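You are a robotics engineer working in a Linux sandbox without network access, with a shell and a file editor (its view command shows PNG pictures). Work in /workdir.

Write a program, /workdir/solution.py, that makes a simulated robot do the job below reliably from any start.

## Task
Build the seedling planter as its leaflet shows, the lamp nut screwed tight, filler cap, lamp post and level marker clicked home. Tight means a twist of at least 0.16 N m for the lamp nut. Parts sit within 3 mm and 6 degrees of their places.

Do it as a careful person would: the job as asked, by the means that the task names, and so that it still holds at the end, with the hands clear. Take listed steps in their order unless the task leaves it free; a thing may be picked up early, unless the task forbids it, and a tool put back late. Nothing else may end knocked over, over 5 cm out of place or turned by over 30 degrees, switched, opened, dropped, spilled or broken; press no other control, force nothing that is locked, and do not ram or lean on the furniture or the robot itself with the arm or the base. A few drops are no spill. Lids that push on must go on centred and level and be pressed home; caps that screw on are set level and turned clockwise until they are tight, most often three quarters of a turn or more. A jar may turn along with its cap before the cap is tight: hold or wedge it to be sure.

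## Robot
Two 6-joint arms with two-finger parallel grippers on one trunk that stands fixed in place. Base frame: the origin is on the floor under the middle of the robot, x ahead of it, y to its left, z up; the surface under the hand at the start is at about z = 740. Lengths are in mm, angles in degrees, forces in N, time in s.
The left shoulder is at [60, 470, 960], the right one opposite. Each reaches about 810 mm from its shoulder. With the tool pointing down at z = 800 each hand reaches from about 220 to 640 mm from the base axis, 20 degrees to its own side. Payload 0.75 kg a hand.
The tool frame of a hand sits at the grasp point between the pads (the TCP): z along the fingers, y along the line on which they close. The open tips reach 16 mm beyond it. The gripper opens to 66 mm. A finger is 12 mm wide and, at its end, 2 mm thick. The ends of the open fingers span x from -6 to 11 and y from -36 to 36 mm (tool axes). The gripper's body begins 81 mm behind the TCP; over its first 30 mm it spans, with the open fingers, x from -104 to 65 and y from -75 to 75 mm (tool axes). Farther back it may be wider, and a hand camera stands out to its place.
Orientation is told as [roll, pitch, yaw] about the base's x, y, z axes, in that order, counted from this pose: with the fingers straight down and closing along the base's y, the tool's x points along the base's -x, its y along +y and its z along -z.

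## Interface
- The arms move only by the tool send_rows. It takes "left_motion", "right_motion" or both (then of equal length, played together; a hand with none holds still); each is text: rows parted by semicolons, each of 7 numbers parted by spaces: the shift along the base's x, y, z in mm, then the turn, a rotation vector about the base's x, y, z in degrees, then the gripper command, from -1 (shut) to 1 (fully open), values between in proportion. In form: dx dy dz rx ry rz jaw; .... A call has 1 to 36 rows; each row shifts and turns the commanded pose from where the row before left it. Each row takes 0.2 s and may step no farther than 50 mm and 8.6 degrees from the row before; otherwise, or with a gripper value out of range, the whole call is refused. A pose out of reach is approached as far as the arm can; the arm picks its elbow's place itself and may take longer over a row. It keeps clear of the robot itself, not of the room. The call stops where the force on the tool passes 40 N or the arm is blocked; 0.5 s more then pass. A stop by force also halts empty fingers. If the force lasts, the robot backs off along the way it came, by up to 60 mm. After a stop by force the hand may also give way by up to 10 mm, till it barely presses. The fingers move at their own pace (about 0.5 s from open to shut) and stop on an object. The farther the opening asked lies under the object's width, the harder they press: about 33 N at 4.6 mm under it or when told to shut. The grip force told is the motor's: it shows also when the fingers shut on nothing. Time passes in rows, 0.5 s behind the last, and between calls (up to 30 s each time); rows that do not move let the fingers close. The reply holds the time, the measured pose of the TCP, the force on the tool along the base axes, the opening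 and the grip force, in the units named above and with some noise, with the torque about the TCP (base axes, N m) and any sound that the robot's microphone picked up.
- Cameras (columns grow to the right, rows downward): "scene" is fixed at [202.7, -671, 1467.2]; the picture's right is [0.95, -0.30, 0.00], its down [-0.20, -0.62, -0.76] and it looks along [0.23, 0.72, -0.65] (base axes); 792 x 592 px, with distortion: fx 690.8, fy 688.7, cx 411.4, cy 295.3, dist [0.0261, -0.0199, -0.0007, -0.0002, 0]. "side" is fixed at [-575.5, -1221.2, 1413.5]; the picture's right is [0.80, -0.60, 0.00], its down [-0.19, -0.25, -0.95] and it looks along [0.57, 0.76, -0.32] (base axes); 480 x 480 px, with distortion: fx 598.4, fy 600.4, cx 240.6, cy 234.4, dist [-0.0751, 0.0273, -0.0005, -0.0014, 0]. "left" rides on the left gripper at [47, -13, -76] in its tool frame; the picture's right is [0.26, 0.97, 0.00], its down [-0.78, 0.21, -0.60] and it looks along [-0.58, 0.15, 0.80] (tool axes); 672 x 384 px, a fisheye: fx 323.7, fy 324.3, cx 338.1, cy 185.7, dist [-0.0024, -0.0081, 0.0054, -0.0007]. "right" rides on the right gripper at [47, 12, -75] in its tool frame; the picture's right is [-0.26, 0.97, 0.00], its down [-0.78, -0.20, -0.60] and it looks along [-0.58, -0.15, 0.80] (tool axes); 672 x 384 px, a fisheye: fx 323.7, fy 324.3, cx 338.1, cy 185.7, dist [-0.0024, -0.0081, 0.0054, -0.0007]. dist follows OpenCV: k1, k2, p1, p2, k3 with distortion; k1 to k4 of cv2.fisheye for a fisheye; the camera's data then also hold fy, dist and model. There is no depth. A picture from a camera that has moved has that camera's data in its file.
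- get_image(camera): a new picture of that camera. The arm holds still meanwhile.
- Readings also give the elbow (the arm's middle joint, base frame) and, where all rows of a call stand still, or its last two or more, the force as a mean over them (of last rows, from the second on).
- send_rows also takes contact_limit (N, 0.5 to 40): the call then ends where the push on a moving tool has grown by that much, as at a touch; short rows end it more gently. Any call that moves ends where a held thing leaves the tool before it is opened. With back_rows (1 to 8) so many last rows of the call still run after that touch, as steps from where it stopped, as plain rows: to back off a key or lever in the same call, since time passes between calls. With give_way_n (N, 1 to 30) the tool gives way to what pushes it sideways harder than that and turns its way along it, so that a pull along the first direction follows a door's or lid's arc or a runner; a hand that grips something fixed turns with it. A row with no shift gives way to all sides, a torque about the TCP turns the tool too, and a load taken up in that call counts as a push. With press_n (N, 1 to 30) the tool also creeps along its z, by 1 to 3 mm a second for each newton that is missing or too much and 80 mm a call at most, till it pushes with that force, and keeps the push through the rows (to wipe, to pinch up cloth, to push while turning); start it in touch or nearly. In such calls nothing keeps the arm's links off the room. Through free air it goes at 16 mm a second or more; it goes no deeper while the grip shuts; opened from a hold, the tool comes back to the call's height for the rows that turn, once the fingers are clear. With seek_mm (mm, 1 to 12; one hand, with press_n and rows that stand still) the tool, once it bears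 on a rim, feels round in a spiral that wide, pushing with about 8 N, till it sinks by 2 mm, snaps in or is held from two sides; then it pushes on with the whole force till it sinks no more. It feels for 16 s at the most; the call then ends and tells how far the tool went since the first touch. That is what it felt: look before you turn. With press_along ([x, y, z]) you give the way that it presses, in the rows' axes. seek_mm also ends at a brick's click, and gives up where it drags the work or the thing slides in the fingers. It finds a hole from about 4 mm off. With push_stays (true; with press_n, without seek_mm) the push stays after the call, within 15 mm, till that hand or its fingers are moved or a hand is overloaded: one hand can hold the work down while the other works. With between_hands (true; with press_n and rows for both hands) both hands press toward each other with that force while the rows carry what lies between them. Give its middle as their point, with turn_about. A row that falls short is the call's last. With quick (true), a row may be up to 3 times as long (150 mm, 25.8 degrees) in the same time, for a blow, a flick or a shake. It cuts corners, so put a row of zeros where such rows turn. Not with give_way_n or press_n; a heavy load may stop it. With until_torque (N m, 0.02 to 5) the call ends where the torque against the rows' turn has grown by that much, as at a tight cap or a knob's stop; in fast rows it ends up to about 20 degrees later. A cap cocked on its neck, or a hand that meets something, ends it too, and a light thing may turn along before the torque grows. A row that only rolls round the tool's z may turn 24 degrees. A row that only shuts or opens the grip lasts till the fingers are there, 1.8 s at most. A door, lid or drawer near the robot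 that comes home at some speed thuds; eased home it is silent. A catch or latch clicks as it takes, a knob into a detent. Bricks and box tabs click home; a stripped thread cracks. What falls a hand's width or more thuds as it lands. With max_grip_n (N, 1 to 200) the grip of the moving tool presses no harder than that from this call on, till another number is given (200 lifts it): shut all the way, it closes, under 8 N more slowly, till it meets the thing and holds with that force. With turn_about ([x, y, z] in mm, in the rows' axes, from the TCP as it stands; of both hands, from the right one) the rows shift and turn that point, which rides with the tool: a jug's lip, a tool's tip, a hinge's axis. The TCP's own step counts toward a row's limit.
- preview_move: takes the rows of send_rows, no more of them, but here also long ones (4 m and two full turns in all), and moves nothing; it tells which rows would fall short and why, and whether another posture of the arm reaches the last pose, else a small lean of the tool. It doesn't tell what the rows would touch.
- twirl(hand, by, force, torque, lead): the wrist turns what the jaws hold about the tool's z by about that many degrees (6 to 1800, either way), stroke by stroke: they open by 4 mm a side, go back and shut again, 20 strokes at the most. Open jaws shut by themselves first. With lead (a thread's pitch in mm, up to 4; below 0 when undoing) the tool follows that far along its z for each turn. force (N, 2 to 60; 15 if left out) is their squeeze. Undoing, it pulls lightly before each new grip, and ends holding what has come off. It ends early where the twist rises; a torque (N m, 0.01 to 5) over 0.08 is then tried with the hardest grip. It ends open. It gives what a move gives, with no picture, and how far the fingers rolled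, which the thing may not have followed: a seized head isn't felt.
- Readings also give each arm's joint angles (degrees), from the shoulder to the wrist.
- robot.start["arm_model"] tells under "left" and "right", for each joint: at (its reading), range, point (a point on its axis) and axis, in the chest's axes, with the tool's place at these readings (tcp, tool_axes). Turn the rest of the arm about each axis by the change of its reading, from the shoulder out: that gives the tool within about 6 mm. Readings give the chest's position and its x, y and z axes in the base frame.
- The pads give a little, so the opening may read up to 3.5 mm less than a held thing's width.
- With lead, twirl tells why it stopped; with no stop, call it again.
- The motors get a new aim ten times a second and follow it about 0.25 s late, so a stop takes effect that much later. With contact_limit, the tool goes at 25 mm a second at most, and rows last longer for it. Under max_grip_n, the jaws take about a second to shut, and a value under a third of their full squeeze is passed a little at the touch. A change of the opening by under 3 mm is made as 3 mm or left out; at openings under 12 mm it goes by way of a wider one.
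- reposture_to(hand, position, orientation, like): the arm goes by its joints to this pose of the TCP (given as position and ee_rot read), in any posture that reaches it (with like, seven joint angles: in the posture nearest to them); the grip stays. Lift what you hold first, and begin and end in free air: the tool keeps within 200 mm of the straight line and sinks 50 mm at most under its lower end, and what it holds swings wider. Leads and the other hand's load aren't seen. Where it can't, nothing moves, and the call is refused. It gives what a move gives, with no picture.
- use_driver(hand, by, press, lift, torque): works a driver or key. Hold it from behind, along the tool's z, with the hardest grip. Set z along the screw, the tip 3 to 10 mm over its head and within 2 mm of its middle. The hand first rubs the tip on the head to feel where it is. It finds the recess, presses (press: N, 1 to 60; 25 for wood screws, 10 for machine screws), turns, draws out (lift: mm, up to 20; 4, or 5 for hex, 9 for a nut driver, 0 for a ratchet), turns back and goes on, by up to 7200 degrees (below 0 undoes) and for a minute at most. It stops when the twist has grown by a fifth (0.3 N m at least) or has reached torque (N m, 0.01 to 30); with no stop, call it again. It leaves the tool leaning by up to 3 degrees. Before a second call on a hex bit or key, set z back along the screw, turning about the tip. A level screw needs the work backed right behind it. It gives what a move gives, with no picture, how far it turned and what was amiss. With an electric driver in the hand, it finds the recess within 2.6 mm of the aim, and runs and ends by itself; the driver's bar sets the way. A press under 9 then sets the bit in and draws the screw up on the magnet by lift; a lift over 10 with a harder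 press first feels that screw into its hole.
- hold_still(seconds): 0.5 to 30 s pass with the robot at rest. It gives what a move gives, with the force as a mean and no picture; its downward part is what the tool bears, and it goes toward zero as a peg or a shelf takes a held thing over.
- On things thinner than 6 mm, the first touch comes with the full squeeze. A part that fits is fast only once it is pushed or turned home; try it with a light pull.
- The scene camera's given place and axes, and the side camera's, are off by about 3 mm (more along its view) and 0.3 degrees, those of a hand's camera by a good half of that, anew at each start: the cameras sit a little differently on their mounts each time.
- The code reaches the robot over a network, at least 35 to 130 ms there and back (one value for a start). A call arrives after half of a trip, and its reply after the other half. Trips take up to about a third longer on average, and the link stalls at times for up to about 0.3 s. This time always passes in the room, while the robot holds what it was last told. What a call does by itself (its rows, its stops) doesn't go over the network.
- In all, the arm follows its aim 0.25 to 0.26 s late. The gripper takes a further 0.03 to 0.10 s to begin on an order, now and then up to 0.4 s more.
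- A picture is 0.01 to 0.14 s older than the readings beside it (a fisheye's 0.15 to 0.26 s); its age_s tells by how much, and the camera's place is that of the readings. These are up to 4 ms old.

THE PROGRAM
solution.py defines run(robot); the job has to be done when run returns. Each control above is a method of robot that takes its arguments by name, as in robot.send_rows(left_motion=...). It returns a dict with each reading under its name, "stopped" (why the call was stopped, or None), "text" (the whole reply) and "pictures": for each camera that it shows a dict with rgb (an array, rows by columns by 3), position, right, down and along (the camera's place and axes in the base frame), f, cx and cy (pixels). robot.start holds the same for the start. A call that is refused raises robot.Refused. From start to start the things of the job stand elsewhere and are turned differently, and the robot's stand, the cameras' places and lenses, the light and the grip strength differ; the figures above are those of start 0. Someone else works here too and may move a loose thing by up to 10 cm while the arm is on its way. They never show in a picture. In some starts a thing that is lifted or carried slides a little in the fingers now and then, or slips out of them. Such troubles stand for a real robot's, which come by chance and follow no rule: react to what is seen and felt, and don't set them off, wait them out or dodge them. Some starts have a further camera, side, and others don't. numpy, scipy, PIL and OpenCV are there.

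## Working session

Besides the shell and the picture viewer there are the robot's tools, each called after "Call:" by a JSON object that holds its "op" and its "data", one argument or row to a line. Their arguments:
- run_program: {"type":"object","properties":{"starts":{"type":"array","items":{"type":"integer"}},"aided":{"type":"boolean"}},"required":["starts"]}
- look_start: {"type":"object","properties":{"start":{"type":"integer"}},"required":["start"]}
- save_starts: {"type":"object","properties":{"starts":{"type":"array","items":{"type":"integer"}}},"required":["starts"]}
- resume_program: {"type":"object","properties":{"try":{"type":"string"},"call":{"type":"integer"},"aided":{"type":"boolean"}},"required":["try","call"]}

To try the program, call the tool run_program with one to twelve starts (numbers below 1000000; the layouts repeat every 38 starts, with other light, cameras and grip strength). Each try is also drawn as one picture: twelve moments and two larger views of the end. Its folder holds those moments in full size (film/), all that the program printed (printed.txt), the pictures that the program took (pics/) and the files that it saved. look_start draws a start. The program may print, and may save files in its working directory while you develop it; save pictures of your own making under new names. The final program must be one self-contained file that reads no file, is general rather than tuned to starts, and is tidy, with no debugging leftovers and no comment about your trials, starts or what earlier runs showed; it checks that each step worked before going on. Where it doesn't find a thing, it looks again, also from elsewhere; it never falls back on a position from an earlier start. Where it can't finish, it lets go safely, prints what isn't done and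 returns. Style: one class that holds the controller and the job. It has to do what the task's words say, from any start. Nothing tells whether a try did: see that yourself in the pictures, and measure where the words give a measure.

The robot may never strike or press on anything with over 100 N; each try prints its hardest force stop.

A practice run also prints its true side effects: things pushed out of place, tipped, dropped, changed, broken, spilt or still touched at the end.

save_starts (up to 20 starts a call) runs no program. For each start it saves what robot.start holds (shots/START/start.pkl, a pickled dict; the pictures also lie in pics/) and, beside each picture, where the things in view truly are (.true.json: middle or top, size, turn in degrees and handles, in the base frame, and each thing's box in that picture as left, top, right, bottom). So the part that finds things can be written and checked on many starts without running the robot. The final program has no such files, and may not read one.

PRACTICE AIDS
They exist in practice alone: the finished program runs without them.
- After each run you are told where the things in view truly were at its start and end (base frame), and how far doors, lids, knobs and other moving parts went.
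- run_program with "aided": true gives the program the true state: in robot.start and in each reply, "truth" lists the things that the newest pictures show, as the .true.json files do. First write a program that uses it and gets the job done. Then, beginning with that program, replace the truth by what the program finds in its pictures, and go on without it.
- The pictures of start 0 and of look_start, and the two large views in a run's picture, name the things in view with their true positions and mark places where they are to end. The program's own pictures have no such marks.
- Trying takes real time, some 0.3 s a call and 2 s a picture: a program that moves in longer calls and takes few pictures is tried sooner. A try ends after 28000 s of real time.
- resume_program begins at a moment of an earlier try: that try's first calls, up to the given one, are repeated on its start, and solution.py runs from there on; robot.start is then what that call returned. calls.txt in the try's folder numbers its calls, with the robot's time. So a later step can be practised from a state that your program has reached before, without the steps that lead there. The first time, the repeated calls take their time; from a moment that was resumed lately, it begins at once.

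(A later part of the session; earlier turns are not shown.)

```bash
cd /workdir && cat src/1_geo.py src/2_eye.py
```

```text
"""Builds the seedling planter with two soft arms and their hand cameras.

Models of the parts are fitted to the edges in the hand cameras' pictures. One Kalman filter holds the
parts' poses and the errors of the arms' readings. The arms are driven in joint space, ahead of their
friction. Lengths are in mm; angles are in radians, but yaw and tilt are in degrees.
"""
import itertools
import math
from types import SimpleNamespace as Bag

import cv2
import numpy as np
from scipy.linalg import block_diag
from scipy.spatial.transform import Rotation

TABLE = 740.0
DEGREE = math.pi / 180
UP = np.array([0.0, 0.0, 1.0])
QUADRANTS = np.array([(-1, -1), (-1, 1), (1, -1), (1, 1)])


# ---------------------------------------------------------------- poses

def skew(v):
    return np.array([[0, -v[2], v[1]], [v[2], 0, -v[0]], [-v[1], v[0], 0]])


def turn(v):
    """Rotation matrix of a rotation vector."""
    return cv2.Rodrigues(np.array(v, float))[0]


def frame(p=(0, 0, 0), R=None):
    T = np.eye(4)
    T[:3, 3] = p
    if R is not None:
        T[:3, :3] = R
    return T


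def upright(x, y, z=TABLE, yaw=0.0):
    return frame((x, y, z), turn((0, 0, yaw * DEGREE)))


def nudge(v):
    """The pose of a shift and a rotation vector."""
    return frame(v[:3], turn(v[3:]))


def inverse(T):
    return frame(-T[:3, :3].T @ T[:3, 3], T[:3, :3].T)


def difference(A, B):
    """The nudge that leads from pose A to pose B, in A's axes."""
    T = inverse(A) @ B
    return np.r_[T[:3, 3], Rotation.from_matrix(T[:3, :3]).as_rotvec()]


def adjoint(T):
    """Carries a small nudge from T's frame to its parent's."""
    A = np.zeros((6, 6))
    A[:3, :3] = A[3:, 3:] = T[:3, :3]
    A[:3, 3:] = skew(T[:3, 3]) @ T[:3, :3]
    return A


def apply(T, P):
    return np.asarray(P, float) @ T[:3, :3].T + T[:3, 3]


def norm(v):
    return np.linalg.norm(v, axis=-1)


def unit(v):
    return v / (norm(v)[..., None] + 1e-12)


def yaw_of(T):
    return math.atan2(T[1, 0], T[0, 0]) / DEGREE


def lean_of(T):
    """The angle between a pose's z and its parent's, in degrees."""
    return math.acos(np.clip(T[2, 2], -1, 1)) / DEGREE


def wrap(angle, period=360.0):
    return (angle + period / 2) % period - period / 2


def pointing(yaw, tilt):
    """The tool's orientation, its fingers swung from straight down toward yaw by tilt."""
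    return frame(R=turn((0, 0, yaw * DEGREE)) @ turn((0, (180 - tilt) * DEGREE, 0)))


# ---------------------------------------------------------------- shapes

# Per colour: log brightness, log red/blue and log greenness, each against the table top; then their spreads.
COLOURS = ['table', 'white', 'black', 'brown', 'blue', 'red', 'green', 'clear', 'wood', 'steel']
TINTS = np.array([(-0.1, 0, 0), (0.25, 0.24, -0.015), (-1.15, 0.08, -0.01), (-0.8, 0.6, -0.01), (-0.4, -0.85, 0.07),
                  (-0.4, 1.25, -0.45), (-0.3, -0.03, 0.19), (-0.05, 0.11, 0.012), (-0.2, 0.9, 0.05),
                  (-0.15, 0.08, -0.01)])
SPREADS = np.array([(0.3, 0.032, 0.018), (0.3, 0.05, 0.022), (0.35, 0.09, 0.05), (0.35, 0.15, 0.045), (0.35, 0.3, 0.08),
                    (0.4, 0.35, 0.2), (0.4, 0.08, 0.07), (0.25, 0.035, 0.02), (0.35, 0.2, 0.06), (0.3, 0.04, 0.02)])
TO_TINT = np.array([(1 / 3, 1 / 3, 1 / 3), (1, 0, -1), (-0.5, 1, -0.5)], np.float32)


def lathe(colour, profile, at=(0, 0), core=(0, 0)):
    """A body, or with colour None a hollow: a rising profile of (radius, height, bevel) swept round a rectangle."""
    profile = np.array([(*row, 0)[:3] for row in profile], float)
    at, core = np.array(at, float), np.array(core, float)
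    half = core + profile[:, 0].max()
    return Bag(colour=colour, profile=profile, at=at, core=core,
               lo=np.r_[at - half, profile[0, 1]], hi=np.r_[at + half, profile[-1, 1]])


def rod(colour, radius, z, at=(0, 0), bevel=0.0):
    return lathe(colour, [(radius, z[0]), (radius, z[1], bevel)], at)


def block(colour, half, z, at=(0, 0), bevel=0.0):
    corner = max(bevel, 0.2)
    return lathe(colour, [(corner, z[0], bevel), (corner, z[1], bevel)], at, np.subtract(half, corner))


def filled(parts, P):
    """For each point the number (from 1) of the part that it lies in, else 0."""
    out = np.zeros(P.shape[:-1], int)
    x, y, z = P[..., 0], P[..., 1], P[..., 2]
    for i, part in enumerate(parts):
        lo, hi = part.lo, part.hi
        hit = (z > lo[2]) & (z < hi[2]) & (x > lo[0]) & (x < hi[0]) & (y > lo[1]) & (y < hi[1])
        off = np.maximum(abs(np.c_[x[hit], y[hit]] - part.at) - part.core, 0)
        hit[hit] = np.hypot(*off.T) < np.interp(z[hit], part.profile[:, 1], part.profile[:, 0])
        out[hit] = i + 1 if part.colour else 0
    return out


def distance(parts, P):
    """About how far each point lies outside the parts; hollows are open upward."""
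    out = np.full(len(P), np.inf)
    for part in parts:
        off = abs(P[:, :2] - part.at) - part.core
        side = np.hypot(*np.maximum(off, 0).T) + np.minimum(off.max(1), 0) - part.profile[:, 0].max()
        below = part.lo[2] - P[:, 2]
        if part.colour:
            end = np.maximum(below, P[:, 2] - part.hi[2])
            out = np.minimum(out, np.hypot(np.maximum(side, 0), np.maximum(end, 0)) + np.clip(side, end, None).clip(None, 0))
        else:
            out = np.maximum(out, -np.maximum(side, below))
    return out


def ring(part, radius):
    """Points round a part at that radius from its core, and their outward directions."""
    t = np.linspace(0, 2 * np.pi, int(np.clip(radius * 4.5, 20, 44)) * (radius > 2.5), endpoint=False) + 0.05
    out = [np.c_[np.cos(t), np.sin(t)]]
    points = [np.sign(out[0]) * part.core]
    for a, b in ((0, 1), (1, 0)):
        n = int(min(part.core[b] / 1.2, 12 + part.core[b] / 5))
        along = np.outer((np.arange(n) * 2 + 1 - n) / max(n, 1), np.eye(2)[b] * part.core)
        for side in (-1, 1):
            out.append(np.tile(np.eye(2)[a] * side, (n, 1)))
            points.append(out[-1] * part.core + along)
    out = np.vstack(out)
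    return part.at + np.vstack(points) + radius * out, out


def shape(*parts):
    """A thing's model: its parts, those of their edges that lie on its surface, and their flanks."""
    edges, flanks = [], []
    for i, part in enumerate(parts):
        rz = part.profile[:, :2]
        steps = np.diff(np.vstack([[-1, rz[0, 1]], rz, [-1, rz[-1, 1]]]), axis=0)
        faces = unit(np.c_[steps[:, 1], -steps[:, 0]])
        for k, (radius, z, bevel) in enumerate(part.profile):
            P, out = ring(part, radius)
            one = np.ones((len(P), 1))
            if faces[k] @ faces[k + 1] < 0.9:
                edges.append(np.c_[P, z * one, out * faces[k, 0], one * faces[k, 1],
                                   out * faces[k + 1, 0], one * faces[k + 1, 1], bevel * one])
            if k and part.colour and steps[k, 1] > 4:
                free = rz[k - 1, 1] + part.profile[k - 1, 2], z - bevel
                n = int(min((free[1] - free[0]) / 2.2, 30)) + 1
                for height in np.linspace(*free, 2 * n + 1)[1::2]:
                    for corner in np.unique(QUADRANTS * np.sign(part.core), axis=0):
                        flanks.append([*(part.at + corner * part.core), np.interp(height, rz[:, 1], rz[:, 0]), height,
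                                       *faces[k], *corner, i])
    E = np.vstack(edges)
    around = QUADRANTS[:, :1] * E[:, None, 3:6] + QUADRANTS[:, 1:] * E[:, None, 6:9]
    inside = filled(parts, E[:, None, :3] + 0.3 * around)
    colours = np.array([0] + [COLOURS.index(p.colour or 'table') for p in parts])
    count = (inside > 0).sum(1)
    seam = (count == 3) & np.array([len(set(c)) > 2 for c in colours[inside]])
    keep = (count == 1) | seam
    E, inside, seam = E[keep], inside[keep], seam[keep]
    signs = np.where(seam[:, None], QUADRANTS[inside.argmin(1)], -QUADRANTS[inside.argmax(1)])
    lo, hi = np.min([p.lo for p in parts], 0), np.max([p.hi for p in parts], 0)
    return Bag(parts=parts, colours=colours, lo=lo, hi=hi, middle=(lo + hi) / 2, size=norm(hi - lo) / 2,
               P=E[:, :3], n1=E[:, 3:6] * signs[:, :1], n2=E[:, 6:9] * signs[:, 1:], bevel=E[:, 9] * ~seam, seam=seam,
               part=inside.max(1), flanks=np.tile(flanks, (2, 1)))


def contour(model, eye):
    """The model's edges as seen from eye (in its own frame), hidden ones included."""
    view = unit(eye - model.P)
    a, b = (model.n1 * view).sum(1), (model.n2 * view).sum(1)
    outline = (a * b < 0) & ~model.seam
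    across = unit(np.cross(np.cross(model.n1, model.n2), view))
    middle = unit(model.n1 + model.n2)
    across *= np.where((across * middle).sum(1) < 0, -1, 1)[:, None]
    bulge = np.where(outline[:, None], across, middle)
    P = model.P + model.bevel[:, None] * (bulge - model.n1 - model.n2)
    x, y, r, z, nr, nz, cx, cy, part = model.flanks.T
    cos = (r + nz / nr * (z - eye[2])) / (np.hypot(eye[0] - x, eye[1] - y) + 1e-6)
    t = np.arctan2(eye[1] - y, eye[0] - x) + np.arccos(np.clip(cos, -1, 1)) * np.repeat([-1, 1], len(x) // 2)
    c, s = np.cos(t), np.sin(t)
    normal = np.c_[nr * c, nr * s, nz]
    crease = (np.minimum(a, b) > 0.06) & (model.bevel < 1.6)
    return Bag(P=np.vstack([P, np.c_[x + r * c, y + r * s, z]]), across=np.vstack([across, normal]),
               lift=np.vstack([0.6 * bulge + 0.5 * model.bevel[:, None] * middle, 0.6 * normal]),
               outline=np.r_[outline, np.ones(len(x), bool)], part=np.r_[model.part, part.astype(int) + 1],
               seen=np.r_[outline | crease, (abs(cos) < 0.97) & (c * cx >= 0) & (s * cy >= 0)])


def pierced(model, A, B):
    """For the lines from the points A to B: the first part of the model that each meets (from 1), else 0."""
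    d = B - A + 1e-9
    t0, t1 = (model.lo - A) / d, (model.hi - A) / d
    near = np.clip(np.minimum(t0, t1).max(1), 0, 1)
    far = np.clip(np.maximum(t0, t1).min(1), 0, 1)
    hit = np.flatnonzero(far > near)
    out = np.zeros(len(A), int)
    if len(hit):
        n = int(np.clip(model.size, 20, 56))
        t = near[hit, None] + (far - near)[hit, None] * ((np.arange(n) + 0.5) / n) ** 1.3
        inside = filled(model.parts, A[hit, None] + t[..., None] * d[hit, None])
        out[hit] = inside[np.arange(len(hit)), (inside > 0).argmax(1)]
    return out


# ---------------------------------------------------------------- pictures

MOUNT = frame((47.23, -12.4, -75.65), Rotation.from_matrix(
    [[0.256, -0.7758, -0.5767], [0.9667, 0.2054, 0.1527], [0, -0.5966, 0.8025]]).as_matrix())
MOUNTS = {'left': MOUNT, 'right': np.diag([1, -1, 1, 1.0]) @ MOUNT @ np.diag([-1, 1, 1, 1.0])}
# A finger in the tool's frame, y counted outward from its pad: two convex hulls, and three sharp edges.
FINGER_HULLS = [np.array([(-1.2, 0, 16), (9, 0, 16.3), (-1.2, 2.4, 16), (8.5, 2.4, 16), (-28, 7.5, -60), (22, 6, -47),
                          (21.5, 26, -45), (-28, 26, -60), (22, 6, -66), (22, 26, -66)]),
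                np.array([(x, y, z) for y in (4.5, 25.5)
                          for x, z in ((22, -43), (29, -46), (32, -51), (31, -57), (24, -61), (22, -72), (0, -66))])]
FINGER_EDGES = [((-2.39, 0.32, 12.6), (-20.83, 5.38, -39), 30), ((9.28, 3.83, 12.5), (16.47, 18.31, -22.5), 24),
                ((7.8, 0.13, 16.23), (1.2, 0, 15.97), 8)]


def project(pic, P):
    """Pixels of points given in the fisheye camera's frame."""
    k = pic.dist
    r = np.hypot(P[..., 0], P[..., 1]) + 1e-9
    t = np.minimum(np.arctan2(r, P[..., 2]), 1.6)
    t2 = t * t
    bent = t * (1 + t2 * (k[0] + t2 * (k[1] + t2 * (k[2] + t2 * k[3]))))
    return P[..., :2] * (bent / r)[..., None] * pic.focal + pic.centre


def rays(pic, uv):
    """Unit rays of pixels, in the camera's frame."""
    m = (uv - pic.centre) / pic.focal
    for _ in range(3):
        t = norm(m)[:, None] + 1e-9
        P = np.c_[m * np.sin(t) / t, np.cos(t)]
        m = m + (uv - project(pic, P)) / pic.focal
    return P


def pixels(pic, uv):
    """Rows and columns of the nearest pixels."""
    height, width = pic.free.shape
    return (uv[..., 1] + 0.5).astype(int).clip(0, height - 1), (uv[..., 0] + 0.5).astype(int).clip(0, width - 1)


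def picture(data, mount, gap):
    """A hand camera's reply, with the pixels that neither the fingers nor the lens's rim hide."""
    rgb = np.asarray(data['rgb']) + np.float32(3)
    pic = Bag(rgb=rgb, focal=np.array([data['f'], data['fy']]), centre=np.array([data['cx'], data['cy']]),
              dist=np.array(data['dist']))
    rows, columns = np.indices(rgb.shape[:2])
    mask = (np.hypot(columns - pic.centre[0], rows - pic.centre[1]) > 345).astype(np.uint8)
    mask[[0, -1]] = mask[:, [0, -1]] = 1
    t = np.linspace(0, 1, 7)[:, None, None, None]
    for side in (1, -1):
        for hull in FINGER_HULLS:
            P = apply(inverse(mount), (hull + [0, gap / 2, 0]) * [1, side, 1])
            lines = project(pic, P[:, None] + t * (P - P[:, None])).round().astype(np.int32)
            for a, b, c in itertools.combinations(range(len(P)), 3):
                cv2.fillPoly(mask, [np.vstack([lines[:, a, b], lines[:, b, c], lines[:, c, a]])], 1)
    pic.free = cv2.dilate(mask, np.ones((7, 7), np.uint8)) == 0
    return pic


def table_colour(pic, about, reach):
    """Log brightness, redness and greenness of the lit table top, sought within reach of about; None if little is seen."""
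    tint = np.log(cv2.GaussianBlur(pic.rgb, (0, 0), 1.5)[pic.free][::3]) @ TO_TINT.T
    tint = tint[(abs(tint[:, 1] - about[1]) < reach) & (abs(tint[:, 2] - about[2]) < 0.06) & (tint[:, 0] > 3.9)]
    if len(tint) < 2500:
        return None
    counts, bins = np.histogram(tint[:, 1], 45, (-0.55, -0.1))
    tint = tint[abs(tint[:, 1] - bins[np.convolve(counts, np.ones(5), 'same').argmax()] - 0.005) < 0.04]
    return np.median(tint[tint[:, 0] >= np.median(tint[:, 0])], 0) if len(tint) else None


def develop(pic, table):
    """Adds the picture's colours, balanced on the table top, and each pixel's chance of being each colour."""
    rgb = pic.rgb / np.float32(np.exp(np.linalg.solve(TO_TINT, table)))
    pic.linear = cv2.GaussianBlur(rgb, (0, 0), 0.7) @ TO_TINT.T
    tint = cv2.split(np.log(cv2.GaussianBlur(rgb, (0, 0), 1.1)) @ TO_TINT.T)
    odds = np.zeros((len(COLOURS), *pic.free.shape), np.float32)
    for i in range(len(COLOURS) - 1):
        miss = sum(((layer - float(m)) / float(s)) ** 2 for layer, m, s in zip(tint, TINTS[i], SPREADS[i]))
        odds[i] = 1 / float(SPREADS[i].prod()) / np.square(np.square(1 + miss / 10) * (1 + miss / 10))
    pic.chance = odds / (odds.sum(0) + 0.5)


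def visible_edges(pic, model, pose, others=()):
    """The seen edges of a model at pose (camera's frame) and the colours on both sides; others are (model, pose)."""
    eye = inverse(pose)[:3, 3]
    c = contour(model, eye)
    uv = project(pic, apply(pose, c.P))
    start = c.P + c.lift
    bare = np.flatnonzero(c.seen)
    bare = bare[pierced(model, start[bare], eye) == 0]
    i = bare[pic.free[pixels(pic, uv[bare])]]
    end = start + 300 * unit(c.P - eye)
    behind = np.zeros(len(start), int)
    for other, place in others:
        there = inverse(place) @ pose
        i = i[pierced(other, apply(there, start[i]), apply(there, eye)) == 0]
        hit = other.colours[pierced(other, apply(there, start[i]), apply(there, end[i]))]
        behind[i] = np.where(hit > 0, hit, behind[i])
    hit = model.colours[pierced(model, start[i], end[i])]
    inner, outer = model.colours[c.part[i]], np.where(hit > 0, hit, behind[i])
    return placed(pic, pose, Bag(P=c.P[i], across=c.across[i], inner=inner, outer=outer, outline=c.outline[i],
                                 border=c.outline[i] & (inner != outer), share=len(i) / max(len(bare), 1)))


def placed(pic, pose, edges):
    """Gives edges their pixels and normals at pose, and how far each moves along its normal with a nudge of the pose."""
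    P, across = apply(pose, edges.P), edges.across @ pose[:3, :3].T
    edges.uv = project(pic, P)
    slope = (project(pic, P[:, None] + 0.01 * np.eye(3)) - edges.uv[:, None]) / 0.01
    along = np.einsum('nij,ni->nj', slope, np.cross(across, P))
    normal = unit(np.c_[-along[:, 1], along[:, 0]])
    edges.normal = normal * np.sign(np.einsum('nij,ni,nj->n', slope, across, normal))[:, None]
    moves = np.einsum('nij,nj->ni', slope, edges.normal) @ pose[:3, :3]
    edges.moves = np.c_[moves, np.cross(edges.P, moves)]
    return edges


def find_edges(pic, edges, reach):
    """How far along its normal each edge truly lies (pixels), and how clear it is (0 to 1)."""
    steps = np.arange(-reach - 1.5, reach + 1.6, 0.5)
    side = np.c_[-edges.normal[:, 1], edges.normal[:, 0]][:, None]
    spots = edges.uv[:, None] + steps[:, None] * edges.normal[:, None]
    line = sum(cv2.remap(pic.linear, (spots + k * side).astype(np.float32), None, cv2.INTER_LINEAR,
                         borderMode=cv2.BORDER_REPLICATE) for k in (-1.2, 0, 1.2)) / 3
    drop = line[:, :-4] - line[:, 4:]
    light = np.exp(TINTS[:, :1])
    colours = np.c_[light, light * TINTS[:, 1:]]
    key = unit((colours[edges.inner] - colours[edges.outer]) * [0.12, 0.6, 1]) * [0.3, 0.8, 1]
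    plain = ~edges.border | (edges.inner == COLOURS.index('steel'))
    # Among other parts the shade washes colours out, so there the step in brightness counts by itself too.
    shaded = 0.2 * drop[..., 0] * np.sign(key[:, :1]) * (edges.outer[:, None] > 0)
    strength = np.where(plain[:, None], 0.25 * abs(drop[..., 0]), np.maximum((drop * key[:, None]).sum(2), shaded))
    a, b, c = strength[:, :-2], strength[:, 1:-1], strength[:, 2:]
    score = ((b >= a) & (b > c)) * np.clip(b, 0, 0.06) * np.exp(-0.5 * (steps[3:-3] / (0.6 * reach)) ** 2)
    rows, best = np.arange(len(score)), score.argmax(1)
    a, b, c = a[rows, best], b[rows, best], c[rows, best]
    offset = steps[3:-3][best] + 0.25 * np.clip((a - c) / (a - 2 * b + c - 1e-9), -1, 1)
    return offset, (score[rows, best] > 0) * np.clip((b - 0.008) / 0.04, 0, 1) * np.where(plain, 0.5, 1)


def contrast(pic, edges, chosen, shifts, depth):
    """For each shift (pixels): how well the chosen edges part their own colour from the rest, from -1 to 1."""
    i = np.flatnonzero(chosen & (edges.inner != COLOURS.index('steel')))
    i = i[::len(i) // 90 + 1]
    inside, outside = (pixels(pic, edges.uv[i] + shifts[:, None] + k * depth * edges.normal[i]) for k in (-1, 1))
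    step = pic.chance[(edges.inner[i], *inside)] - pic.chance[(edges.inner[i], *outside)]
    return (step * pic.free[inside] * pic.free[outside]).sum(1) / max(len(i), 1)


def fit(pic, model, pose, spread, others=()):
    """Fits a model to the picture from pose (camera's frame), whose nudge has the covariance spread.

    Gives the pose found, what the picture alone tells about a nudge of it, and how well it fits; None if out of view.
    """
    edges = visible_edges(pic, model, pose, others)
    if edges.border.sum() < 10:
        return None
    doubt = 3 * np.sqrt(((edges.moves @ spread) * edges.moves).sum(1).max())
    move = np.zeros(6)
    if doubt > 4:
        steps = np.linspace(-1, 1, 2 * int(min(doubt, 18)) + 1) * min(doubt, 70)
        shifts = np.stack(np.meshgrid(steps, steps), -1).reshape(-1, 2)
        score = contrast(pic, edges, edges.border, shifts, 1 + steps[1] - steps[0]) - 0.15 * (norm(shifts) / doubt) ** 2
        weighted = edges.moves.T * 5 / len(edges.P)
        move = spread @ np.linalg.solve(np.eye(6) + weighted @ edges.moves @ spread,
                                        weighted @ edges.normal @ shifts[score.argmax()])
    first = min(doubt, 4 + 40 * model.size / norm(apply(pose, model.middle)), 14)
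    for k, reach in enumerate([r for r in (14, 10, 7, 5) if r <= first] + [4, 3, 2, 2]):
        found = pose @ nudge(move)
        if doubt > 4 and (k == 0 or reach == 3):
            edges = visible_edges(pic, model, found, others)
            if edges.border.sum() < 10:
                return None
        offset, clear = find_edges(pic, placed(pic, found, edges), reach)
        weight = clear / (1 + (3 * offset / reach) ** 2) ** 2 / max(0.5, reach / 3) ** 2
        # The last column lets the whole outline swell, as blur and errors of the model make it seem to.
        swell = edges.outline * (0.25 + 0.1 * norm(edges.moves[:, :3]))
        moves = np.c_[edges.moves, swell]
        sums = (moves.T * weight) @ np.c_[moves, offset]
        sums = sums[:6] - np.outer(sums[:6, 6], sums[6]) / (sums[6, 6] + 1)
        weights, pull = sums[:, :6], sums[:, 7]
        move = spread @ np.linalg.solve(np.eye(6) + weights @ spread, pull + weights @ move)
    close = (abs(offset) < 0.8 + 0.25 * norm(edges.moves[:, :3])) & (clear > 0.1)
    # Borders in the shade of other parts may not show, so those against the table can vouch for the fit alone.
    score, support, parting = max((close[chosen].mean() + max(parting, 0) / 2, close[chosen].mean(), parting)
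                                  for chosen in (edges.border, edges.border & (edges.outer == 0))
                                  if chosen.sum() >= min(20, edges.border.sum())
                                  for parting in contrast(pic, edges, chosen, np.zeros((1, 2)), 2.5))
    return Bag(pose=found, weights=weights, pull=pull, edges=edges, count=edges.border.sum(), share=edges.share,
               support=support, contrast=parting, score=score)


def fit_mount(pic, mount, gap):
    """The camera's true pose on the tool, from the open fingers' edges in its picture."""
    P = np.vstack([np.linspace(a, b, n) for a, b, n in FINGER_EDGES])
    along = np.vstack([np.tile(np.subtract(b, a), (n, 1)) for a, b, n in FINGER_EDGES])
    P, along, out = (np.vstack([v, v * [1, -1, 1]]) for v in (P + [0, gap / 2, 0], along, P - [4, 2, 0]))
    across = np.cross(along, P - mount[:3, 3])
    black = np.full(len(P), COLOURS.index('black'))
    edges = Bag(P=P, across=unit(across * (across * out).sum(1)[:, None]), inner=black, outer=0 * black, border=black > 0)
    prior = np.diag(np.array([1.5, 1.5, 1.8, 0.002, 0.002, 0.002]) ** -2.0)
    move = np.zeros(6)
    for reach in (16, 14, 10, 6, 4, 3, 2, 2):
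        found = mount @ nudge(move)
        offset, clear = find_edges(pic, placed(pic, inverse(found), edges), reach)
        moves = -edges.moves @ adjoint(found)
        weighted = moves.T * clear / (1 + (2 * offset / reach) ** 2) ** 2 / max(0.7, reach / 4) ** 2
        move = move + np.linalg.solve(weighted @ moves + prior, weighted @ offset - prior @ move)
    return mount @ nudge(move)


def patches(pic, camera, chance, height, cell, swell):
    """The likely pixels, cast onto a level plane: the middles of the cells of each connected patch."""
    rows, columns = np.nonzero(cv2.blur(chance, (3, 3))[::2, ::2] > 0.55)
    sight = rays(pic, 2.0 * np.c_[columns, rows]) @ camera[:3, :3].T
    sight = sight[sight[:, 2] < -0.3]
    spots = camera[:2, 3] + sight[:, :2] * ((height - camera[2, 3]) / sight[:, 2:])
    grid = np.zeros((np.ptp(WORK_AREA, axis=0) // cell + 1).astype(int), np.uint8)
    grid[tuple(((spots[within(spots, WORK_AREA)] - WORK_AREA[0]) // cell).astype(int).T)] = 1
    count, labels = cv2.connectedComponents(cv2.dilate(grid, np.ones((2 * swell + 1,) * 2, np.uint8)))
    return [(np.argwhere(labels == k) + 0.5) * cell + WORK_AREA[0] for k in range(1, count)
            if 0.15 < grid[labels == k].sum() / 100]


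def guesses(pic, camera, model, rests, unknown):
    """Poses on the table, the likeliest first, at which the model's outline would bound its colours among unknown."""
    body = model.parts[0]
    seed, size = (body.lo + body.hi) / 2, norm(body.hi - body.lo) / 2
    cell = np.clip(size / 10, 2, 9)
    own = pic.chance[np.unique(model.colours)[1:]].sum(0)
    found = []
    for spots in patches(pic, camera, pic.chance[model.colours[1]] * unknown, apply(rests[0], seed)[2], cell, 2):
        spots = spots[::len(spots) // 900 + 1]
        for rest in rests:
            shifts = np.c_[spots - apply(rest, seed)[:2], np.zeros(len(spots))]
            eye = apply(inverse(rest), camera[:3, 3] - np.median(shifts, 0))
            c = contour(model, eye)
            i = np.flatnonzero(c.outline & c.seen & (model.colours[c.part] != COLOURS.index('steel')))
            i = i[::len(i) // 90 + 1]
            start, sight = c.P[i] + c.lift[i], 300 * unit(c.P[i] - eye)
            i = i[pierced(model, start, start - sight) + pierced(model, start, start + sight) == 0]
            inside, outside = (pixels(pic, project(pic, apply(inverse(camera), shifts[:, None] + apply(rest, P))))
                               for P in (c.P[i] - cell * c.across[i], c.P[i] + cell * c.across[i]))
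            step = np.where(pic.free[inside] & pic.free[outside], own[inside] * unknown[inside] - own[outside], 0.15)
            score = step.sum(1) / max(len(i), 1)
            found += [(score[k], frame(shifts[k]) @ rest) for k in np.argsort(-score)[:40] if score[k] > 0.3]
    poses = []
    for _, pose in sorted(found, key=lambda entry: -entry[0]):
        if all(norm(apply(pose, seed) - apply(p, seed)) > size or np.trace(p[:3, :3].T @ pose[:3, :3]) < 0.9 for p in poses):
            poses.append(pose)
    return poses[:6]


def within(P, area):
    return ((P[..., :2] > area[0]) & (P[..., :2] < area[1])).all(-1)
```

```bash
cd /workdir && cat src/3_models.py
```

```text
# ---------------------------------------------------------------- the kit

WORK_AREA = np.array([(235, -490), (860, 650)])
HOLES = [(x, -22) for x in (-105, -35, 35, 105)]
STEM, NECK, FENCE, SOCKET = (105, 30), (-105, 30), (-45, 28.2), (0, 78.2)


def kind(parts, grips, fold=24, count=1, drop=0, sure=1.0):
    """A kind of part: it looks the same fold times in a turn, and a fit that scores sure is taken to be it.

    Its grips, the best first, are (pinch point, the tool's possible yaws, width).
    """
    return Bag(model=shape(*parts), grips=grips, fold=fold, count=count, drop=drop, sure=sure)


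ANY, ALONG, ACROSS = range(0, 360, 15), (0, 180), (90, 270)
POST = [block('steel', (7.95, 7.95), (10, 174.7)), block('black', (11.7, 11.7), (149.7, 155)), rod('steel', 2.7, (174, 188))]
HOLDER = [block('wood', (21.7, 21.7), (0, 30))]
KINDS = {
    'trough': kind([lathe('green', [(10.1, 0, 4.5), (10.7, 62, 2.4)], core=(134.1, 49.1)),
                    block('green', (17.7, 19.5), (0, 62), (0, 76.5)),
                    lathe(None, [(5.7, 6), (5.7, 62, 2.4)], core=(134.1, 49.1)), block(None, (8.3, 8.3), (20, 62), SOCKET),
                    block('black', (19.15, 15.1), (6, 12.5), FENCE), block(None, (17.95, 13.9), (6, 12.5), FENCE),
                    rod('black', 17.6, (6, 16), STEM), rod(None, 16.5, (6, 16), STEM)],
                   [((142.3, -10, 48), ACROSS, 6), ((-112, -57.3, 48), ALONG, 6)], fold=1, sure=1.1),
    'deck': kind([block('white', (145, 59.2), (7, 10.5)), block('white', (26, 6), (8, 33.5), (0, 19.8), 1.5),
                  rod('white', 13.3, (9, 22.7), NECK), rod(None, 10.2, (7, 22.7), NECK), rod(None, 5.2, (7, 10.5), STEM),
                  *[rod(None, 17.4, (7, 10.5), at) for at in HOLES]], [((0, 19.8, 20), ALONG, 12)], fold=1, sure=1.1),
    'head': kind([block('white', (11, 40), (0, 18.3), (0, -50)), block('white', (13.9, 13.9), (0, 22.3)),
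                  block(None, (8.3, 8.3), (0, 22.3)), block('white', (124.8, 23), (0, 18.3), (0, -100), 3.8)],
                 [((0, 0, 11), [270], 28), ((0, 0, 11), [90], 28)], fold=1, sure=1.1),
    'post': kind(HOLDER + POST, [((0, 0, 164), ALONG + ACROSS, 16)], fold=4, sure=0.9),
    'pump': kind([block('black', (17, 13), (0, 24.6), bevel=1.5), rod('blue', 6.9, (24.6, 50), bevel=1)],
                 [((0, 0, 18), ACROSS, 34), ((0, 0, 18), ALONG, 26), ((0, 0, 37), ANY, 14)], fold=2),
    'pot': kind([lathe('black', [(14, 0), (17.2, 32)]), rod('black', 20.1, (32, 41), bevel=0.3),
                 lathe(None, [(12, 3), (14.7, 41)])], [((0, 0, 37), ANY, 40)], count=4, drop=4),
    'plug': kind([lathe('brown', [(11.5, 0), (14.6, 50)])], [((0, 0, 43), ANY, 29)], count=4, drop=5),
    'dome': kind([lathe('clear', [(23, 0), (21.6, 41, 8.5)])], [((0, 0, 22), ANY, 45)], count=4, sure=0.6),
    'float': kind([rod('white', 15, (0, 18.5), bevel=1), lathe('white', [(4.05, 18.5), (4.05, 83), (2.7, 85)])],
                  [((0, 0, 34), ANY, 8), ((0, 0, 60), ANY, 8)]),
    'cap': kind([rod('blue', 16.4, (0, 15.7), bevel=1)], [((0, 0, 9.5), ANY, 33)]),
    'nut': kind([lathe('black', [(14.7, 0, 2), (14.7, 16.5, 0.5)])], [((0, 0, 10), ANY, 29)]),
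    'marker': kind([lathe('red', [(8, 0), (8, 11), (5, 15)])], [((0, 0, 8), ANY, 16)]),
}
BARE_POST, EMPTY_HOLDER = shape(*POST), shape(*HOLDER)
# Kept clear of: the robot's stand, the wall, and the part of the table to the right of the kit.
SURROUNDINGS = [(shape(block('black', half, (0, height))), upright(*at)) for at, half, height in (
    ((23, 0), (160, 700), 95), ((550, 760), (500, 100), 600), ((600, -680), (400, 200), 45))]
LEAFLET = shape(block('white', (120, 225), (0, 90), (120, 0)), block('white', (100, 225), (0, 330), (140, 0)))
WORKPLACE = upright(392, 20, yaw=180)


def fitting(parent, seat, entry, reach, lean, force=0):
    """How a part goes in: its seat on its parent, how high above it they first meet, and the push that clicks it home.

    It enters leaning by so many degrees; its leading side is reach from its axis, below 0 where it goes over a peg.
    """
    return Bag(parent=parent, seat=frame(seat), entry=entry, reach=reach, lean=lean * DEGREE, force=force)


FITTINGS = {
    'pump': [fitting('trough', (*FENCE, 6), 6.5, 21, 7)],
    'float': [fitting('trough', (*STEM, 6), 10, 15, 7)],
    'deck': [fitting('trough', (0, 0, 56), 28, 0, 0)],
    'marker': [fitting('deck', (*STEM, 26.5), 8.5, -8, 0, 22)],
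    'cap': [fitting('deck', (*NECK, 11), 11.7, -16, 7, 22)],
    'pot': [fitting('deck', (*at, -21.5), 32, 14, 0) for at in HOLES[::-1]],
    'plug': [fitting('deck', (*at, -19.5), 39, 11, 0) for at in HOLES[::-1]],
    'dome': [fitting('deck', (*at, 10.5), 9, -23, 6) for at in HOLES[::-1]],
    'post': [fitting('trough', (*SOCKET, 26.5), 25.5, 11, 8, 22)],
    'head': [fitting('post', (0, 0, 155), 20, -11, 8)],
    'nut': [fitting('post', (0, 0, 177.3), 10.7, -5, 0)],
}


def towed(start, point, marks):
    """The poses that the trough slides through as a point of it is drawn from mark to mark."""
    route = [start]
    for mark in marks:
        at = apply(route[-1], point)[:2]
        arm, step = at - route[-1][:2, 3], mark - at
        T = upright(0, 0, yaw=yaw_of(route[-1]) + (arm[0] * step[1] - arm[1] * step[0]) / (125 ** 2 + arm @ arm) / DEGREE)
        route.append(frame(np.r_[mark - apply(T, point)[:2], 0]) @ T)
    return route


# ---------------------------------------------------------------- an arm

UPPER_ARM, FOREARM, WRIST = np.array([59.6, 0, 300]), 300.0, 199.8
FLANGE = np.array([[0, 0, 1], [0, 1, 0], [-1, 0, 0.0]])
LIMITS = np.array([(-160, -98, -64, -168, 12, -170), (160, 66, 82, 168, 120, 170)]) * DEGREE
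COMPLIANCE = np.array([0.27, 0.43, 0.3, 2.0, 0.9, 1.0]) * DEGREE / 1000
FRICTION = np.array([0.13, 1.1, 0.5, 0.2, 0.22, 0.18]) * DEGREE
LOCAL_LAG = np.array([0.04, 0.12, 0.12, 0.08, 0.1, 0.06]) * DEGREE


def forward(shoulder, q):
    """The tool's pose at the joint angles q, and a point on each joint's axis with its direction."""
    upper = turn((0, 0, q[0])) @ turn((0, q[1], 0))
    fore = upper @ turn((0, q[2], 0)) @ turn((q[3], 0, 0))
    hand = fore @ turn((0, q[4], 0)) @ turn((q[5], 0, 0))
    elbow = shoulder + upper @ UPPER_ARM
    wrist = elbow + FOREARM * fore[:, 0]
    return (frame(wrist + WRIST * hand[:, 0], hand @ FLANGE), np.array([shoulder, shoulder, elbow, wrist, wrist, wrist]),
            np.array([UP, upper[:, 1], upper[:, 1], fore[:, 0], fore[:, 1], hand[:, 0]]))


def backward(shoulder, tool):
    """The joint angles of a tool's pose, elbow up; a stretched arm if it is out of reach."""
    x, y, z = tool[:3, 3] - WRIST * tool[:3, 2] - shoulder
    span, upper = math.hypot(x, y, z), math.hypot(*UPPER_ARM)
    bend = math.acos(max(-1, min(1, (span ** 2 - upper ** 2 - FOREARM ** 2) / (2 * upper * FOREARM))))
    rise = math.atan2(z, math.hypot(x, y)) + math.atan2(FOREARM * math.sin(bend), upper + FOREARM * math.cos(bend))
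    crank, swing = math.atan2(UPPER_ARM[2], UPPER_ARM[0]), math.atan2(y, x)
    M = turn((0, rise - bend, 0)) @ turn((0, 0, -swing)) @ tool[:3, :3] @ FLANGE.T
    return np.array([swing, crank - rise, bend - crank, math.atan2(M[1, 0], -M[2, 0]),
                     math.acos(max(-1, min(1, M[0, 0]))), math.atan2(M[0, 1], M[0, 2])])


def torques(points, axes, at, force):
    """The joints' torques (N mm) from a force at a point of the tool."""
    return (axes * np.cross(at - points, force)).sum(1)


def weight_on_joints(shoulder, q):
    """About what the arm's own weight puts on each joint, in N m."""
    tool, points, axes = forward(shoulder, q)
    masses = [(tool[:3, 3] - 110 * tool[:3, 2], 6), (points[3], 3), (points[2], 2)]
    return sum(torques(points, axes, at, -0.008 * UP) * (np.arange(6) < joints) for at, joints in masses)


def lattice(x, y, z, radius):
    """Balls of a radius at all combinations of these coordinates."""
    return np.array([(*p, radius) for p in itertools.product(x, y, z)], float)


def hand_balls(opening):
    """Balls (x, y, z, radius) in the tool's frame that stand for the hand with its cameras."""
    finger = [lattice(np.linspace(*x, 3), y, [z], radius) for x, y, z, radius in (
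        ((-1, 9), (0, 2.4), 16, 0), ((-4, 10.5), (0.8, 5.7), 8, 0.5), ((-7, 12), (1.6, 9), 0, 1),
        ((-11, 15), (2.6, 13), -10, 1), ((-15, 18), (3.5, 17), -20, 1.5), ((-21, 22), (6, 15, 23.5), -35, 2),
        ((-26, 30), (8, 17, 25), -50, 3), ((-20, 20), (30, 40), -59, 4))]
    finger = np.vstack(finger) + [0, opening / 2, 0, 0]
    return np.vstack([finger, finger * [1, -1, 1, 1], lattice((-18, 0, 18), np.linspace(-71, 71, 11), [-89], 8),
                      lattice((28, 45, 62), (-18, 0, 18), (-75, -90), 10),
                      lattice((-35, -55, -75, -96), (-15, 15), (-108, -134), 12),
                      lattice([0], [0], (-125, -150, -175, -200), 42)])


def grasp(point, yaw, tilt):
    """The tool's pose in a thing's frame when it pinches that point."""
    return frame(point) @ pointing(yaw, tilt) @ frame(-PINCH)


def lifted(T, rise):
    return frame((0, 0, rise)) @ T


def backed(tool, way):
    return tool @ frame((0, 0, -way))


def awkwardness(tool):
    """A cost for a tilted tool, and for a camera that looks at the fingertips from low down."""
    sight = tool[:3, :3] @ unit(PINCH - MOUNT[:3, 3] * [1, 0, 1])
    return ((180 - lean_of(tool)) / 35) ** 2 + (max(math.acos(-sight[2]) / DEGREE - 42, 0) / 20) ** 2


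def straight(start, goal):
    way = difference(start, goal)
    return [start @ nudge(way * share) for share in np.linspace(0, 1, int(norm(way[:3]) / 12) + 2)]


def paced(shoulder, path, fastest=42):
    """The rows along a path of joint angles: slow at both ends, and within a row's limits between."""
    tools = [forward(shoulder, q)[0] for q in path]
    steps = np.array([difference(a, b) for a, b in zip(tools, tools[1:])])
    way = np.r_[0, np.cumsum(np.maximum(norm(steps[:, :3]), 310 * norm(steps[:, 3:])) + 1e-6)]
    marks = [0]
    while marks[-1] < way[-1]:
        marks.append(marks[-1] + min(fastest, 10 + 0.8 * marks[-1], 2.5 + 0.5 * (way[-1] - marks[-1])))
    return np.array([np.interp(marks[1:], way, joint) for joint in path.T]).T


PINCH = np.array([4, 0, 11.0])
TILTS = (0, 10, -10, 20, -20, 30, -30, 38, -38, 45, -45, 52, -52)
HOVER, PICK_SPARE, PLACE_SPARE = 50, 18, 9
# What the arm's error model leaves over, and the least error of a fit.
LOCAL_ERROR = np.array([0.6, 0.6, 0.6, 0.12 * DEGREE, 0.12 * DEGREE, 0.12 * DEGREE])
FIT_ERROR = np.array([0.15, 0.15, 0.2, 0.15 * DEGREE, 0.15 * DEGREE, 0.1 * DEGREE])


SURVEY = [[(450, 90), (570, 70), (540, 280), (690, 430), (430, 450)], [(450, -40), (570, -30), (540, -210), (690, -320), (420, -330)]]
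SEARCH_SPOTS = np.array([(x, y) for y in (60, 260, 480, -140, -340) for x in (340, 520, 700)])
```

```bash
cd /workdir && cat src/4_class.py
```

```text
class Trouble(Exception):
    """A step did not work."""


class Builder:
    """The controller and the job."""

    def __init__(self, robot):
        self.robot = robot
        self.x, self.P = np.zeros(0), np.zeros((0, 0))
        self.hands = [self.new_hand(name) for name in MOUNTS]
        self.things = [Bag(name=name, kind=kind, model=kind.model, slot=self.new_states(np.zeros(6)), parent=None,
                           base=None, known=False, seen=False, done=False)
                       for name, kind in KINDS.items() for _ in range(kind.count)]
        self.fixtures = list(SURROUNDINGS)
        self.floor, self.snaps = 960, 0
        self.read(robot.start)
        for hand in self.hands:
            self.reckon_aim(hand)
            hand.looked = hand.q

    def new_hand(self, name):
        """An arm's state. Its errors are: joint offsets, their sag under weight, the base's shift, and a local rest."""
        start = self.robot.start
        points = np.add(start['arm_model'][name]['point'], start['chest position'])
        errors = np.r_[np.array([0.5, 1, 1, 1.5, 3, 2.5]) * DEGREE, np.array([0, 0.06, 0.06, 0.3, 0.3, 0]) * DEGREE,
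                       7, 5, 4, LOCAL_ERROR]
        return Bag(name=name, shoulder=np.r_[points[0, :2], points[1, 2]], slot=self.new_states(errors),
                   mount=MOUNTS[name], tables=[], opening=66.0, held=None, out=True, side=np.zeros(6),
                   lag=np.r_[-300 * COMPLIANCE, FRICTION, np.zeros(13)],
                   lag_doubt=np.diag(np.r_[120 * COMPLIANCE, 0.3 * FRICTION, LOCAL_LAG, np.zeros(7)] ** 2))

    def all(self, name):
        return [thing for thing in self.things if thing.name == name]

    def the(self, name):
        return self.all(name)[0]

    # ------------------------------------------------------------ driving

    def read(self, reply):
        self.snaps += 'snap' in (reply.get('heard') or '')
        for hand in self.hands:
            R = Rotation.from_euler('xyz', reply[hand.name + '_ee_rot'], degrees=True).as_matrix() * [-1, 1, -1]
            hand.q = backward(hand.shoulder, frame(reply[hand.name + '_position'], R))
            hand.gap = reply[hand.name + '_finger_gap']

    def lag_terms(self, hand, q, side):
        """What the joints trail their aims by, term by term: the arm's weight, friction, a local rest, and the load."""
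        tool, points, axes = forward(hand.shoulder, q)
        load = COMPLIANCE * torques(points, axes, tool[:3, 3], UP)
        return np.c_[np.diag(weight_on_joints(hand.shoulder, q)), np.diag(side), np.eye(6), load, np.zeros((6, 6))]

    def aim_for(self, hand, q, side):
        return q + self.lag_terms(hand, q, side) @ hand.lag

    def reckon_aim(self, hand):
        """Takes the commanded pose from the readings, as is needed whenever the robot itself has set it."""
        hand.aim = forward(hand.shoulder, self.aim_for(hand, hand.q, np.zeros(6)))[0]
        hand.lag_doubt[19:] = hand.lag_doubt[:, 19:] = 0
        hand.lag_doubt[19:, 19:] = np.diag(np.repeat([7, 0.8 * DEGREE], 3) ** 2)

    def note_load(self, hand, weight):
        hand.lag[18] = weight
        hand.lag_doubt[18] = hand.lag_doubt[:, 18] = 0
        hand.lag_doubt[18, 18] = (weight / 2) ** 2

    def learn_lag(self, hand, moved, way):
        """Refines the lag's terms, and the commanded pose, by where the moved joints have come to rest."""
        kept = np.ones(25)
        kept[12:18] = math.exp(-way / 0.3 - 0.02)
        hand.lag *= kept
        hand.lag_doubt *= np.outer(kept, kept)
        hand.lag_doubt[6:18, 6:18] += np.diag(np.r_[0.06 * FRICTION, LOCAL_LAG] ** 2) * (1 - kept[12] ** 2)
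        tool, points, axes = forward(hand.shoulder, hand.q)
        by_pose = np.linalg.inv(np.c_[np.cross(axes, tool[:3, 3] - points), axes @ tool[:3, :3]].T)[moved]
        H = np.c_[self.lag_terms(hand, hand.q, hand.side)[moved, :19], -by_pose]
        noise = by_pose @ np.diag(np.repeat([0.2, 0.15 * DEGREE], 3) ** 2) @ by_pose.T + np.eye(len(H)) * (0.02 * DEGREE) ** 2
        gain = hand.lag_doubt @ H.T @ np.linalg.inv(H @ hand.lag_doubt @ H.T + noise)
        hand.lag += gain @ (backward(hand.shoulder, hand.aim) - self.aim_for(hand, hand.q, hand.side))[moved]
        hand.lag_doubt -= gain @ H @ hand.lag_doubt
        hand.aim = frame(hand.lag[19:22]) @ hand.aim @ frame(R=turn(hand.lag[22:]))
        hand.lag[19:] = 0

    def send(self, hand, aims, **options):
        """Sends the commanded pose through these joint angles. Returns whether all rows ran."""
        rows = []
        for aim in aims:
            goal = forward(hand.shoulder, aim)[0]
            step = np.r_[goal[:3, 3] - hand.aim[:3, 3], hand.aim[:3, :3] @ difference(hand.aim, goal)[3:] / DEGREE]
            n = int(max(norm(step[:3]) / 49, norm(step[3:]) / 8.5)) + 1
            rows += [' '.join('%.4f' % v for v in (*step / n, hand.opening / 33 - 1))] * n
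            hand.aim = goal
        for i in range(0, len(rows), 36):
            reply = self.robot.send_rows(**{hand.name + '_motion': ';'.join(rows[i:i + 36])}, **options)
            self.read(reply)
            if reply['stopped'] or 'out of reach' in reply['text']:
                self.reckon_aim(hand)
                return False
        return True

    def drive(self, hand, path, free=True):
        """Moves along a path of joint angles, a row each, with each joint's aim ahead of it by its lag."""
        start, at, aims = hand.q, hand.q, []
        for q in path:
            moves = abs(q - at) > 0.025 * DEGREE
            side = np.where(moves, np.sign(q - at), hand.side)
            if not aims and (side != hand.side).any():
                aims.append(self.aim_for(hand, at, side))
            hand.side, at = side, np.where(moves, q, at)
            aims.append(self.aim_for(hand, at, side))
        whole = self.send(hand, aims + aims[-1:])
        if whole and free and (at != start).any():
            self.learn_lag(hand, at != start, norm(at - start))
        return whole

    def glide(self, hand, goal, step=12.0, free=True):
        """Moves the tool straight to a true pose, step mm a row, and slower at the end."""
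        start = self.pose(hand)
        way = difference(start, goal)
        n = int(max(norm(way[:3]), 150 * norm(way[3:])) / step) + 1
        shares = np.r_[np.arange(1, n) / n, 1 - 0.3 / n, 1] if n > 1 else [1]
        return self.drive(hand, [self.joints(hand, start @ nudge(way * share)) for share in shares], free)

    def settle(self, hand, goal, point, tolerance):
        """Brings the tool to a true pose until its point is within tolerance, sideways, of where it should be."""
        for _ in range(4):
            here = self.pose(hand)
            miss = apply(goal, point) - apply(here, point)
            if norm(miss * [1, 1, 0.3]) < tolerance and norm(difference(here, goal)[3:]) < (0.3 + tolerance) * DEGREE:
                break
            self.glide(hand, goal)

    def grip(self, hand, opening):
        hand.opening = opening
        self.send(hand, [backward(hand.shoulder, hand.aim)] * 3)

    # ------------------------------------------------------------ where things are

    def new_states(self, spreads):
        n = len(self.x)
        self.x, self.P = np.r_[self.x, 0 * spreads], block_diag(self.P, np.diag(spreads ** 2))
        return slice(n, len(self.x))

    def locate(self, node):
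        """The true pose of a hand or thing, and how the filter's states nudge it in the base frame."""
        if node is None:
            return np.eye(4), np.zeros((6, len(self.x)))
        x = self.x[node.slot]
        if hasattr(node, 'shoulder'):
            sag = weight_on_joints(node.shoulder, node.q)
            T, points, axes = forward(node.shoulder + x[12:15], node.q + x[:6] + sag * x[6:12])
            T, twists = T @ nudge(x[15:]), np.c_[np.cross(points, axes), axes].T
            J = np.zeros((6, len(self.x)))
            J[:, node.slot] = np.c_[twists, twists * sag, np.eye(6, 3), adjoint(T)]
        else:
            T, J = self.locate(node.parent)
            T = T @ node.base @ nudge(x)
            J[:, node.slot] += adjoint(T)
        return T, J

    def pose(self, node):
        return self.locate(node)[0]

    def joints(self, hand, tool):
        """The readings at which the tool truly has this pose."""
        x = self.x[hand.slot]
        q = backward(hand.shoulder + x[12:15], tool @ inverse(nudge(x[15:]))) - x[:6]
        return q - weight_on_joints(hand.shoulder, q) * x[6:12]

    def put(self, thing, parent, base, spreads):
        """Notes that a thing is at base in its parent's frame, to within spreads (mm, degrees)."""
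        thing.parent, thing.base, thing.known = parent, base, True
        self.x[thing.slot] = self.P[thing.slot] = self.P[:, thing.slot] = 0
        self.loosen(thing, spreads)

    def loosen(self, thing, spreads):
        """Adds doubt to a thing's pose: in its own axes, but for a held thing in the tool's, about the pinch."""
        about = inverse(thing.base) @ frame(PINCH) if hasattr(thing.parent, 'shoulder') else np.eye(4)
        A = adjoint(about) * np.array(spreads) * [1, 1, 1, DEGREE, DEGREE, DEGREE]
        self.P[thing.slot, thing.slot] += A @ A.T

    def relative(self, hand, thing):
        """A thing's pose in a hand camera's frame, and how the filter's states nudge it."""
        (tool, by_hand), (T, by_thing) = self.locate(hand), self.locate(thing)
        return inverse(tool @ hand.mount) @ T, adjoint(inverse(T)) @ (by_thing - by_hand)

    def absorb(self, hand, thing, found):
        """Updates the filter with a fit."""
        centred = adjoint(frame(thing.model.middle))
        floor = centred @ np.diag(FIT_ERROR ** 2) @ centred.T
        prior = self.x
        for _ in range(3):
            pose, J = self.relative(hand, thing)
            gain = self.P @ J.T @ np.linalg.inv(np.eye(6) + found.weights @ (J @ self.P @ J.T + floor))
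            self.x = prior + gain @ (found.pull + found.weights @ (difference(pose, found.pose) + J @ (self.x - prior)))
        self.P = self.P - gain @ found.weights @ J @ self.P
        self.P = (self.P + self.P.T) / 2

    # ------------------------------------------------------------ looking

    def photograph(self, hand):
        data = self.robot.get_image(camera=hand.name)['pictures'][hand.name]
        pic = picture(data, hand.mount, hand.gap)
        usual = np.median(hand.tables, 0) if hand.tables else np.array([4.8, -0.32, 0.03])
        table = table_colour(pic, usual, 0.05 if hand.tables else 0.22)
        if table is not None:
            hand.tables.append(table)
            usual = np.r_[table[0], np.median(hand.tables, 0)[1:]]
        develop(pic, usual)
        return pic

    def match(self, pic, hand, thing):
        """Fits a thing's model to a picture, from where the filter expects it."""
        pose, J = self.relative(hand, thing)
        middle = apply(pose, thing.model.middle)
        if norm(middle) > 520 + thing.model.size or middle[2] < -thing.model.size:
            return None
        others = []
        for other in self.things:
            if other.known and other is not thing:
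                place = self.relative(hand, other)[0]
                there = apply(place, other.model.middle)
                if norm(unit(there) - unit(middle)) < other.model.size / norm(there) + thing.model.size / norm(middle):
                    others.append((other.model, place))
        return fit(pic, thing.model, pose, J @ self.P @ J.T, others)

    def follow_held(self, pic, hand):
        """Fits the held thing: where it was gripped, or else wherever it may have slid between the pads."""
        thing = hand.held
        self.loosen(thing, [0.6, 0.2, 0.6, 0.3, 0.8, 0.3])
        found, tight = self.match(pic, hand, thing), self.P.copy()
        if found is None or found.score < 1.1:
            self.loosen(thing, [4, 0.5, 5, 1, 8, 1])
            slid = self.match(pic, hand, thing)
            if slid and slid.score > max(0.9 * thing.kind.sure, found.score + 0.15 if found else 0):
                found = slid
            else:
                self.P = tight
        if found and found.score > 0.45:
            self.absorb(hand, thing, found)
            thing.seen = True

    def look(self, hand, *wanted):
        """Takes a picture, follows the wanted things and those on the table, and seeks the missing ones.

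        Returns whether all wanted things were seen.
        """
        pic = self.photograph(hand)
        local = slice(hand.slot.stop - 6, hand.slot.stop)
        kept = math.exp(-norm(hand.q - hand.looked) / 0.5 - 0.02)
        hand.looked = hand.q
        self.x[local] *= kept
        self.P[local] *= kept
        self.P[:, local] *= kept
        self.P[local, local] += np.diag(LOCAL_ERROR ** 2) * (1 - kept ** 2)
        for thing in self.things:
            thing.seen = False
        lying = [t for t in self.things if t.known and t.parent is None and all(t is not w for w in wanted)]
        for k, thing in enumerate([t for t in wanted if t.known] + lying):
            if thing is hand.held:
                self.follow_held(pic, hand)
                continue
            if thing.parent is None:
                self.loosen(thing, [0.3, 0.3, 0.02, 0.01, 0.01, 0.1])
            found = self.match(pic, hand, thing)
            if found is None:
                continue
            plain_view = found.share > 0.8 and k >= len(wanted)
            if found.score > (thing.kind.sure - 0.15 if plain_view else 0.25 + 0.35 * thing.kind.sure):
                self.absorb(hand, thing, found)
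                thing.seen = True
            elif thing.parent is None and (plain_view or found.score < 0.5 * thing.kind.sure and found.share > 0.5):
                thing.known = False
        for thing in self.things:
            if not thing.known:
                self.discover(pic, hand, thing)
        return all(thing.seen for thing in wanted)

    def discover(self, pic, hand, thing):
        """Seeks a thing among the pixels that no known thing explains."""
        covered = np.zeros(pic.free.shape, np.uint8)
        for other in self.things:
            if other.known:
                uv = project(pic, apply(self.relative(hand, other)[0], other.model.P)).astype(np.int32)
                for part in np.unique(other.model.part):
                    cv2.fillConvexPoly(covered, cv2.convexHull(uv[other.model.part == part]), 1)
        unknown = pic.free & (cv2.dilate(covered, np.ones((5, 5), np.uint8)) == 0)
        fold = thing.kind.fold
        yaws = [0] if fold == 24 else np.arange(0, 360 / fold, 12 if fold == 1 else 22.5)
        rests = [upright(0, 0, yaw=yaw) for yaw in yaws]
        last, best = thing.base, None
        for guess in guesses(pic, self.pose(hand) @ hand.mount, thing.model, rests, unknown):
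            self.put(thing, None, guess, [8, 8, 0.3, 0.1, 0.1, 8 * (fold < 24)])
            found = self.match(pic, hand, thing)
            if found and found.score > (best[0] if best else thing.kind.sure) and found.share > 0.6 and found.count > 20:
                best = found.score, guess, found
        thing.known, thing.base = False, last
        if best:
            self.put(thing, None, best[1], [20, 20, 0.3, 0.1, 0.1, 15 * (fold < 24)])
            self.absorb(hand, thing, best[2])
            thing.seen = True
```

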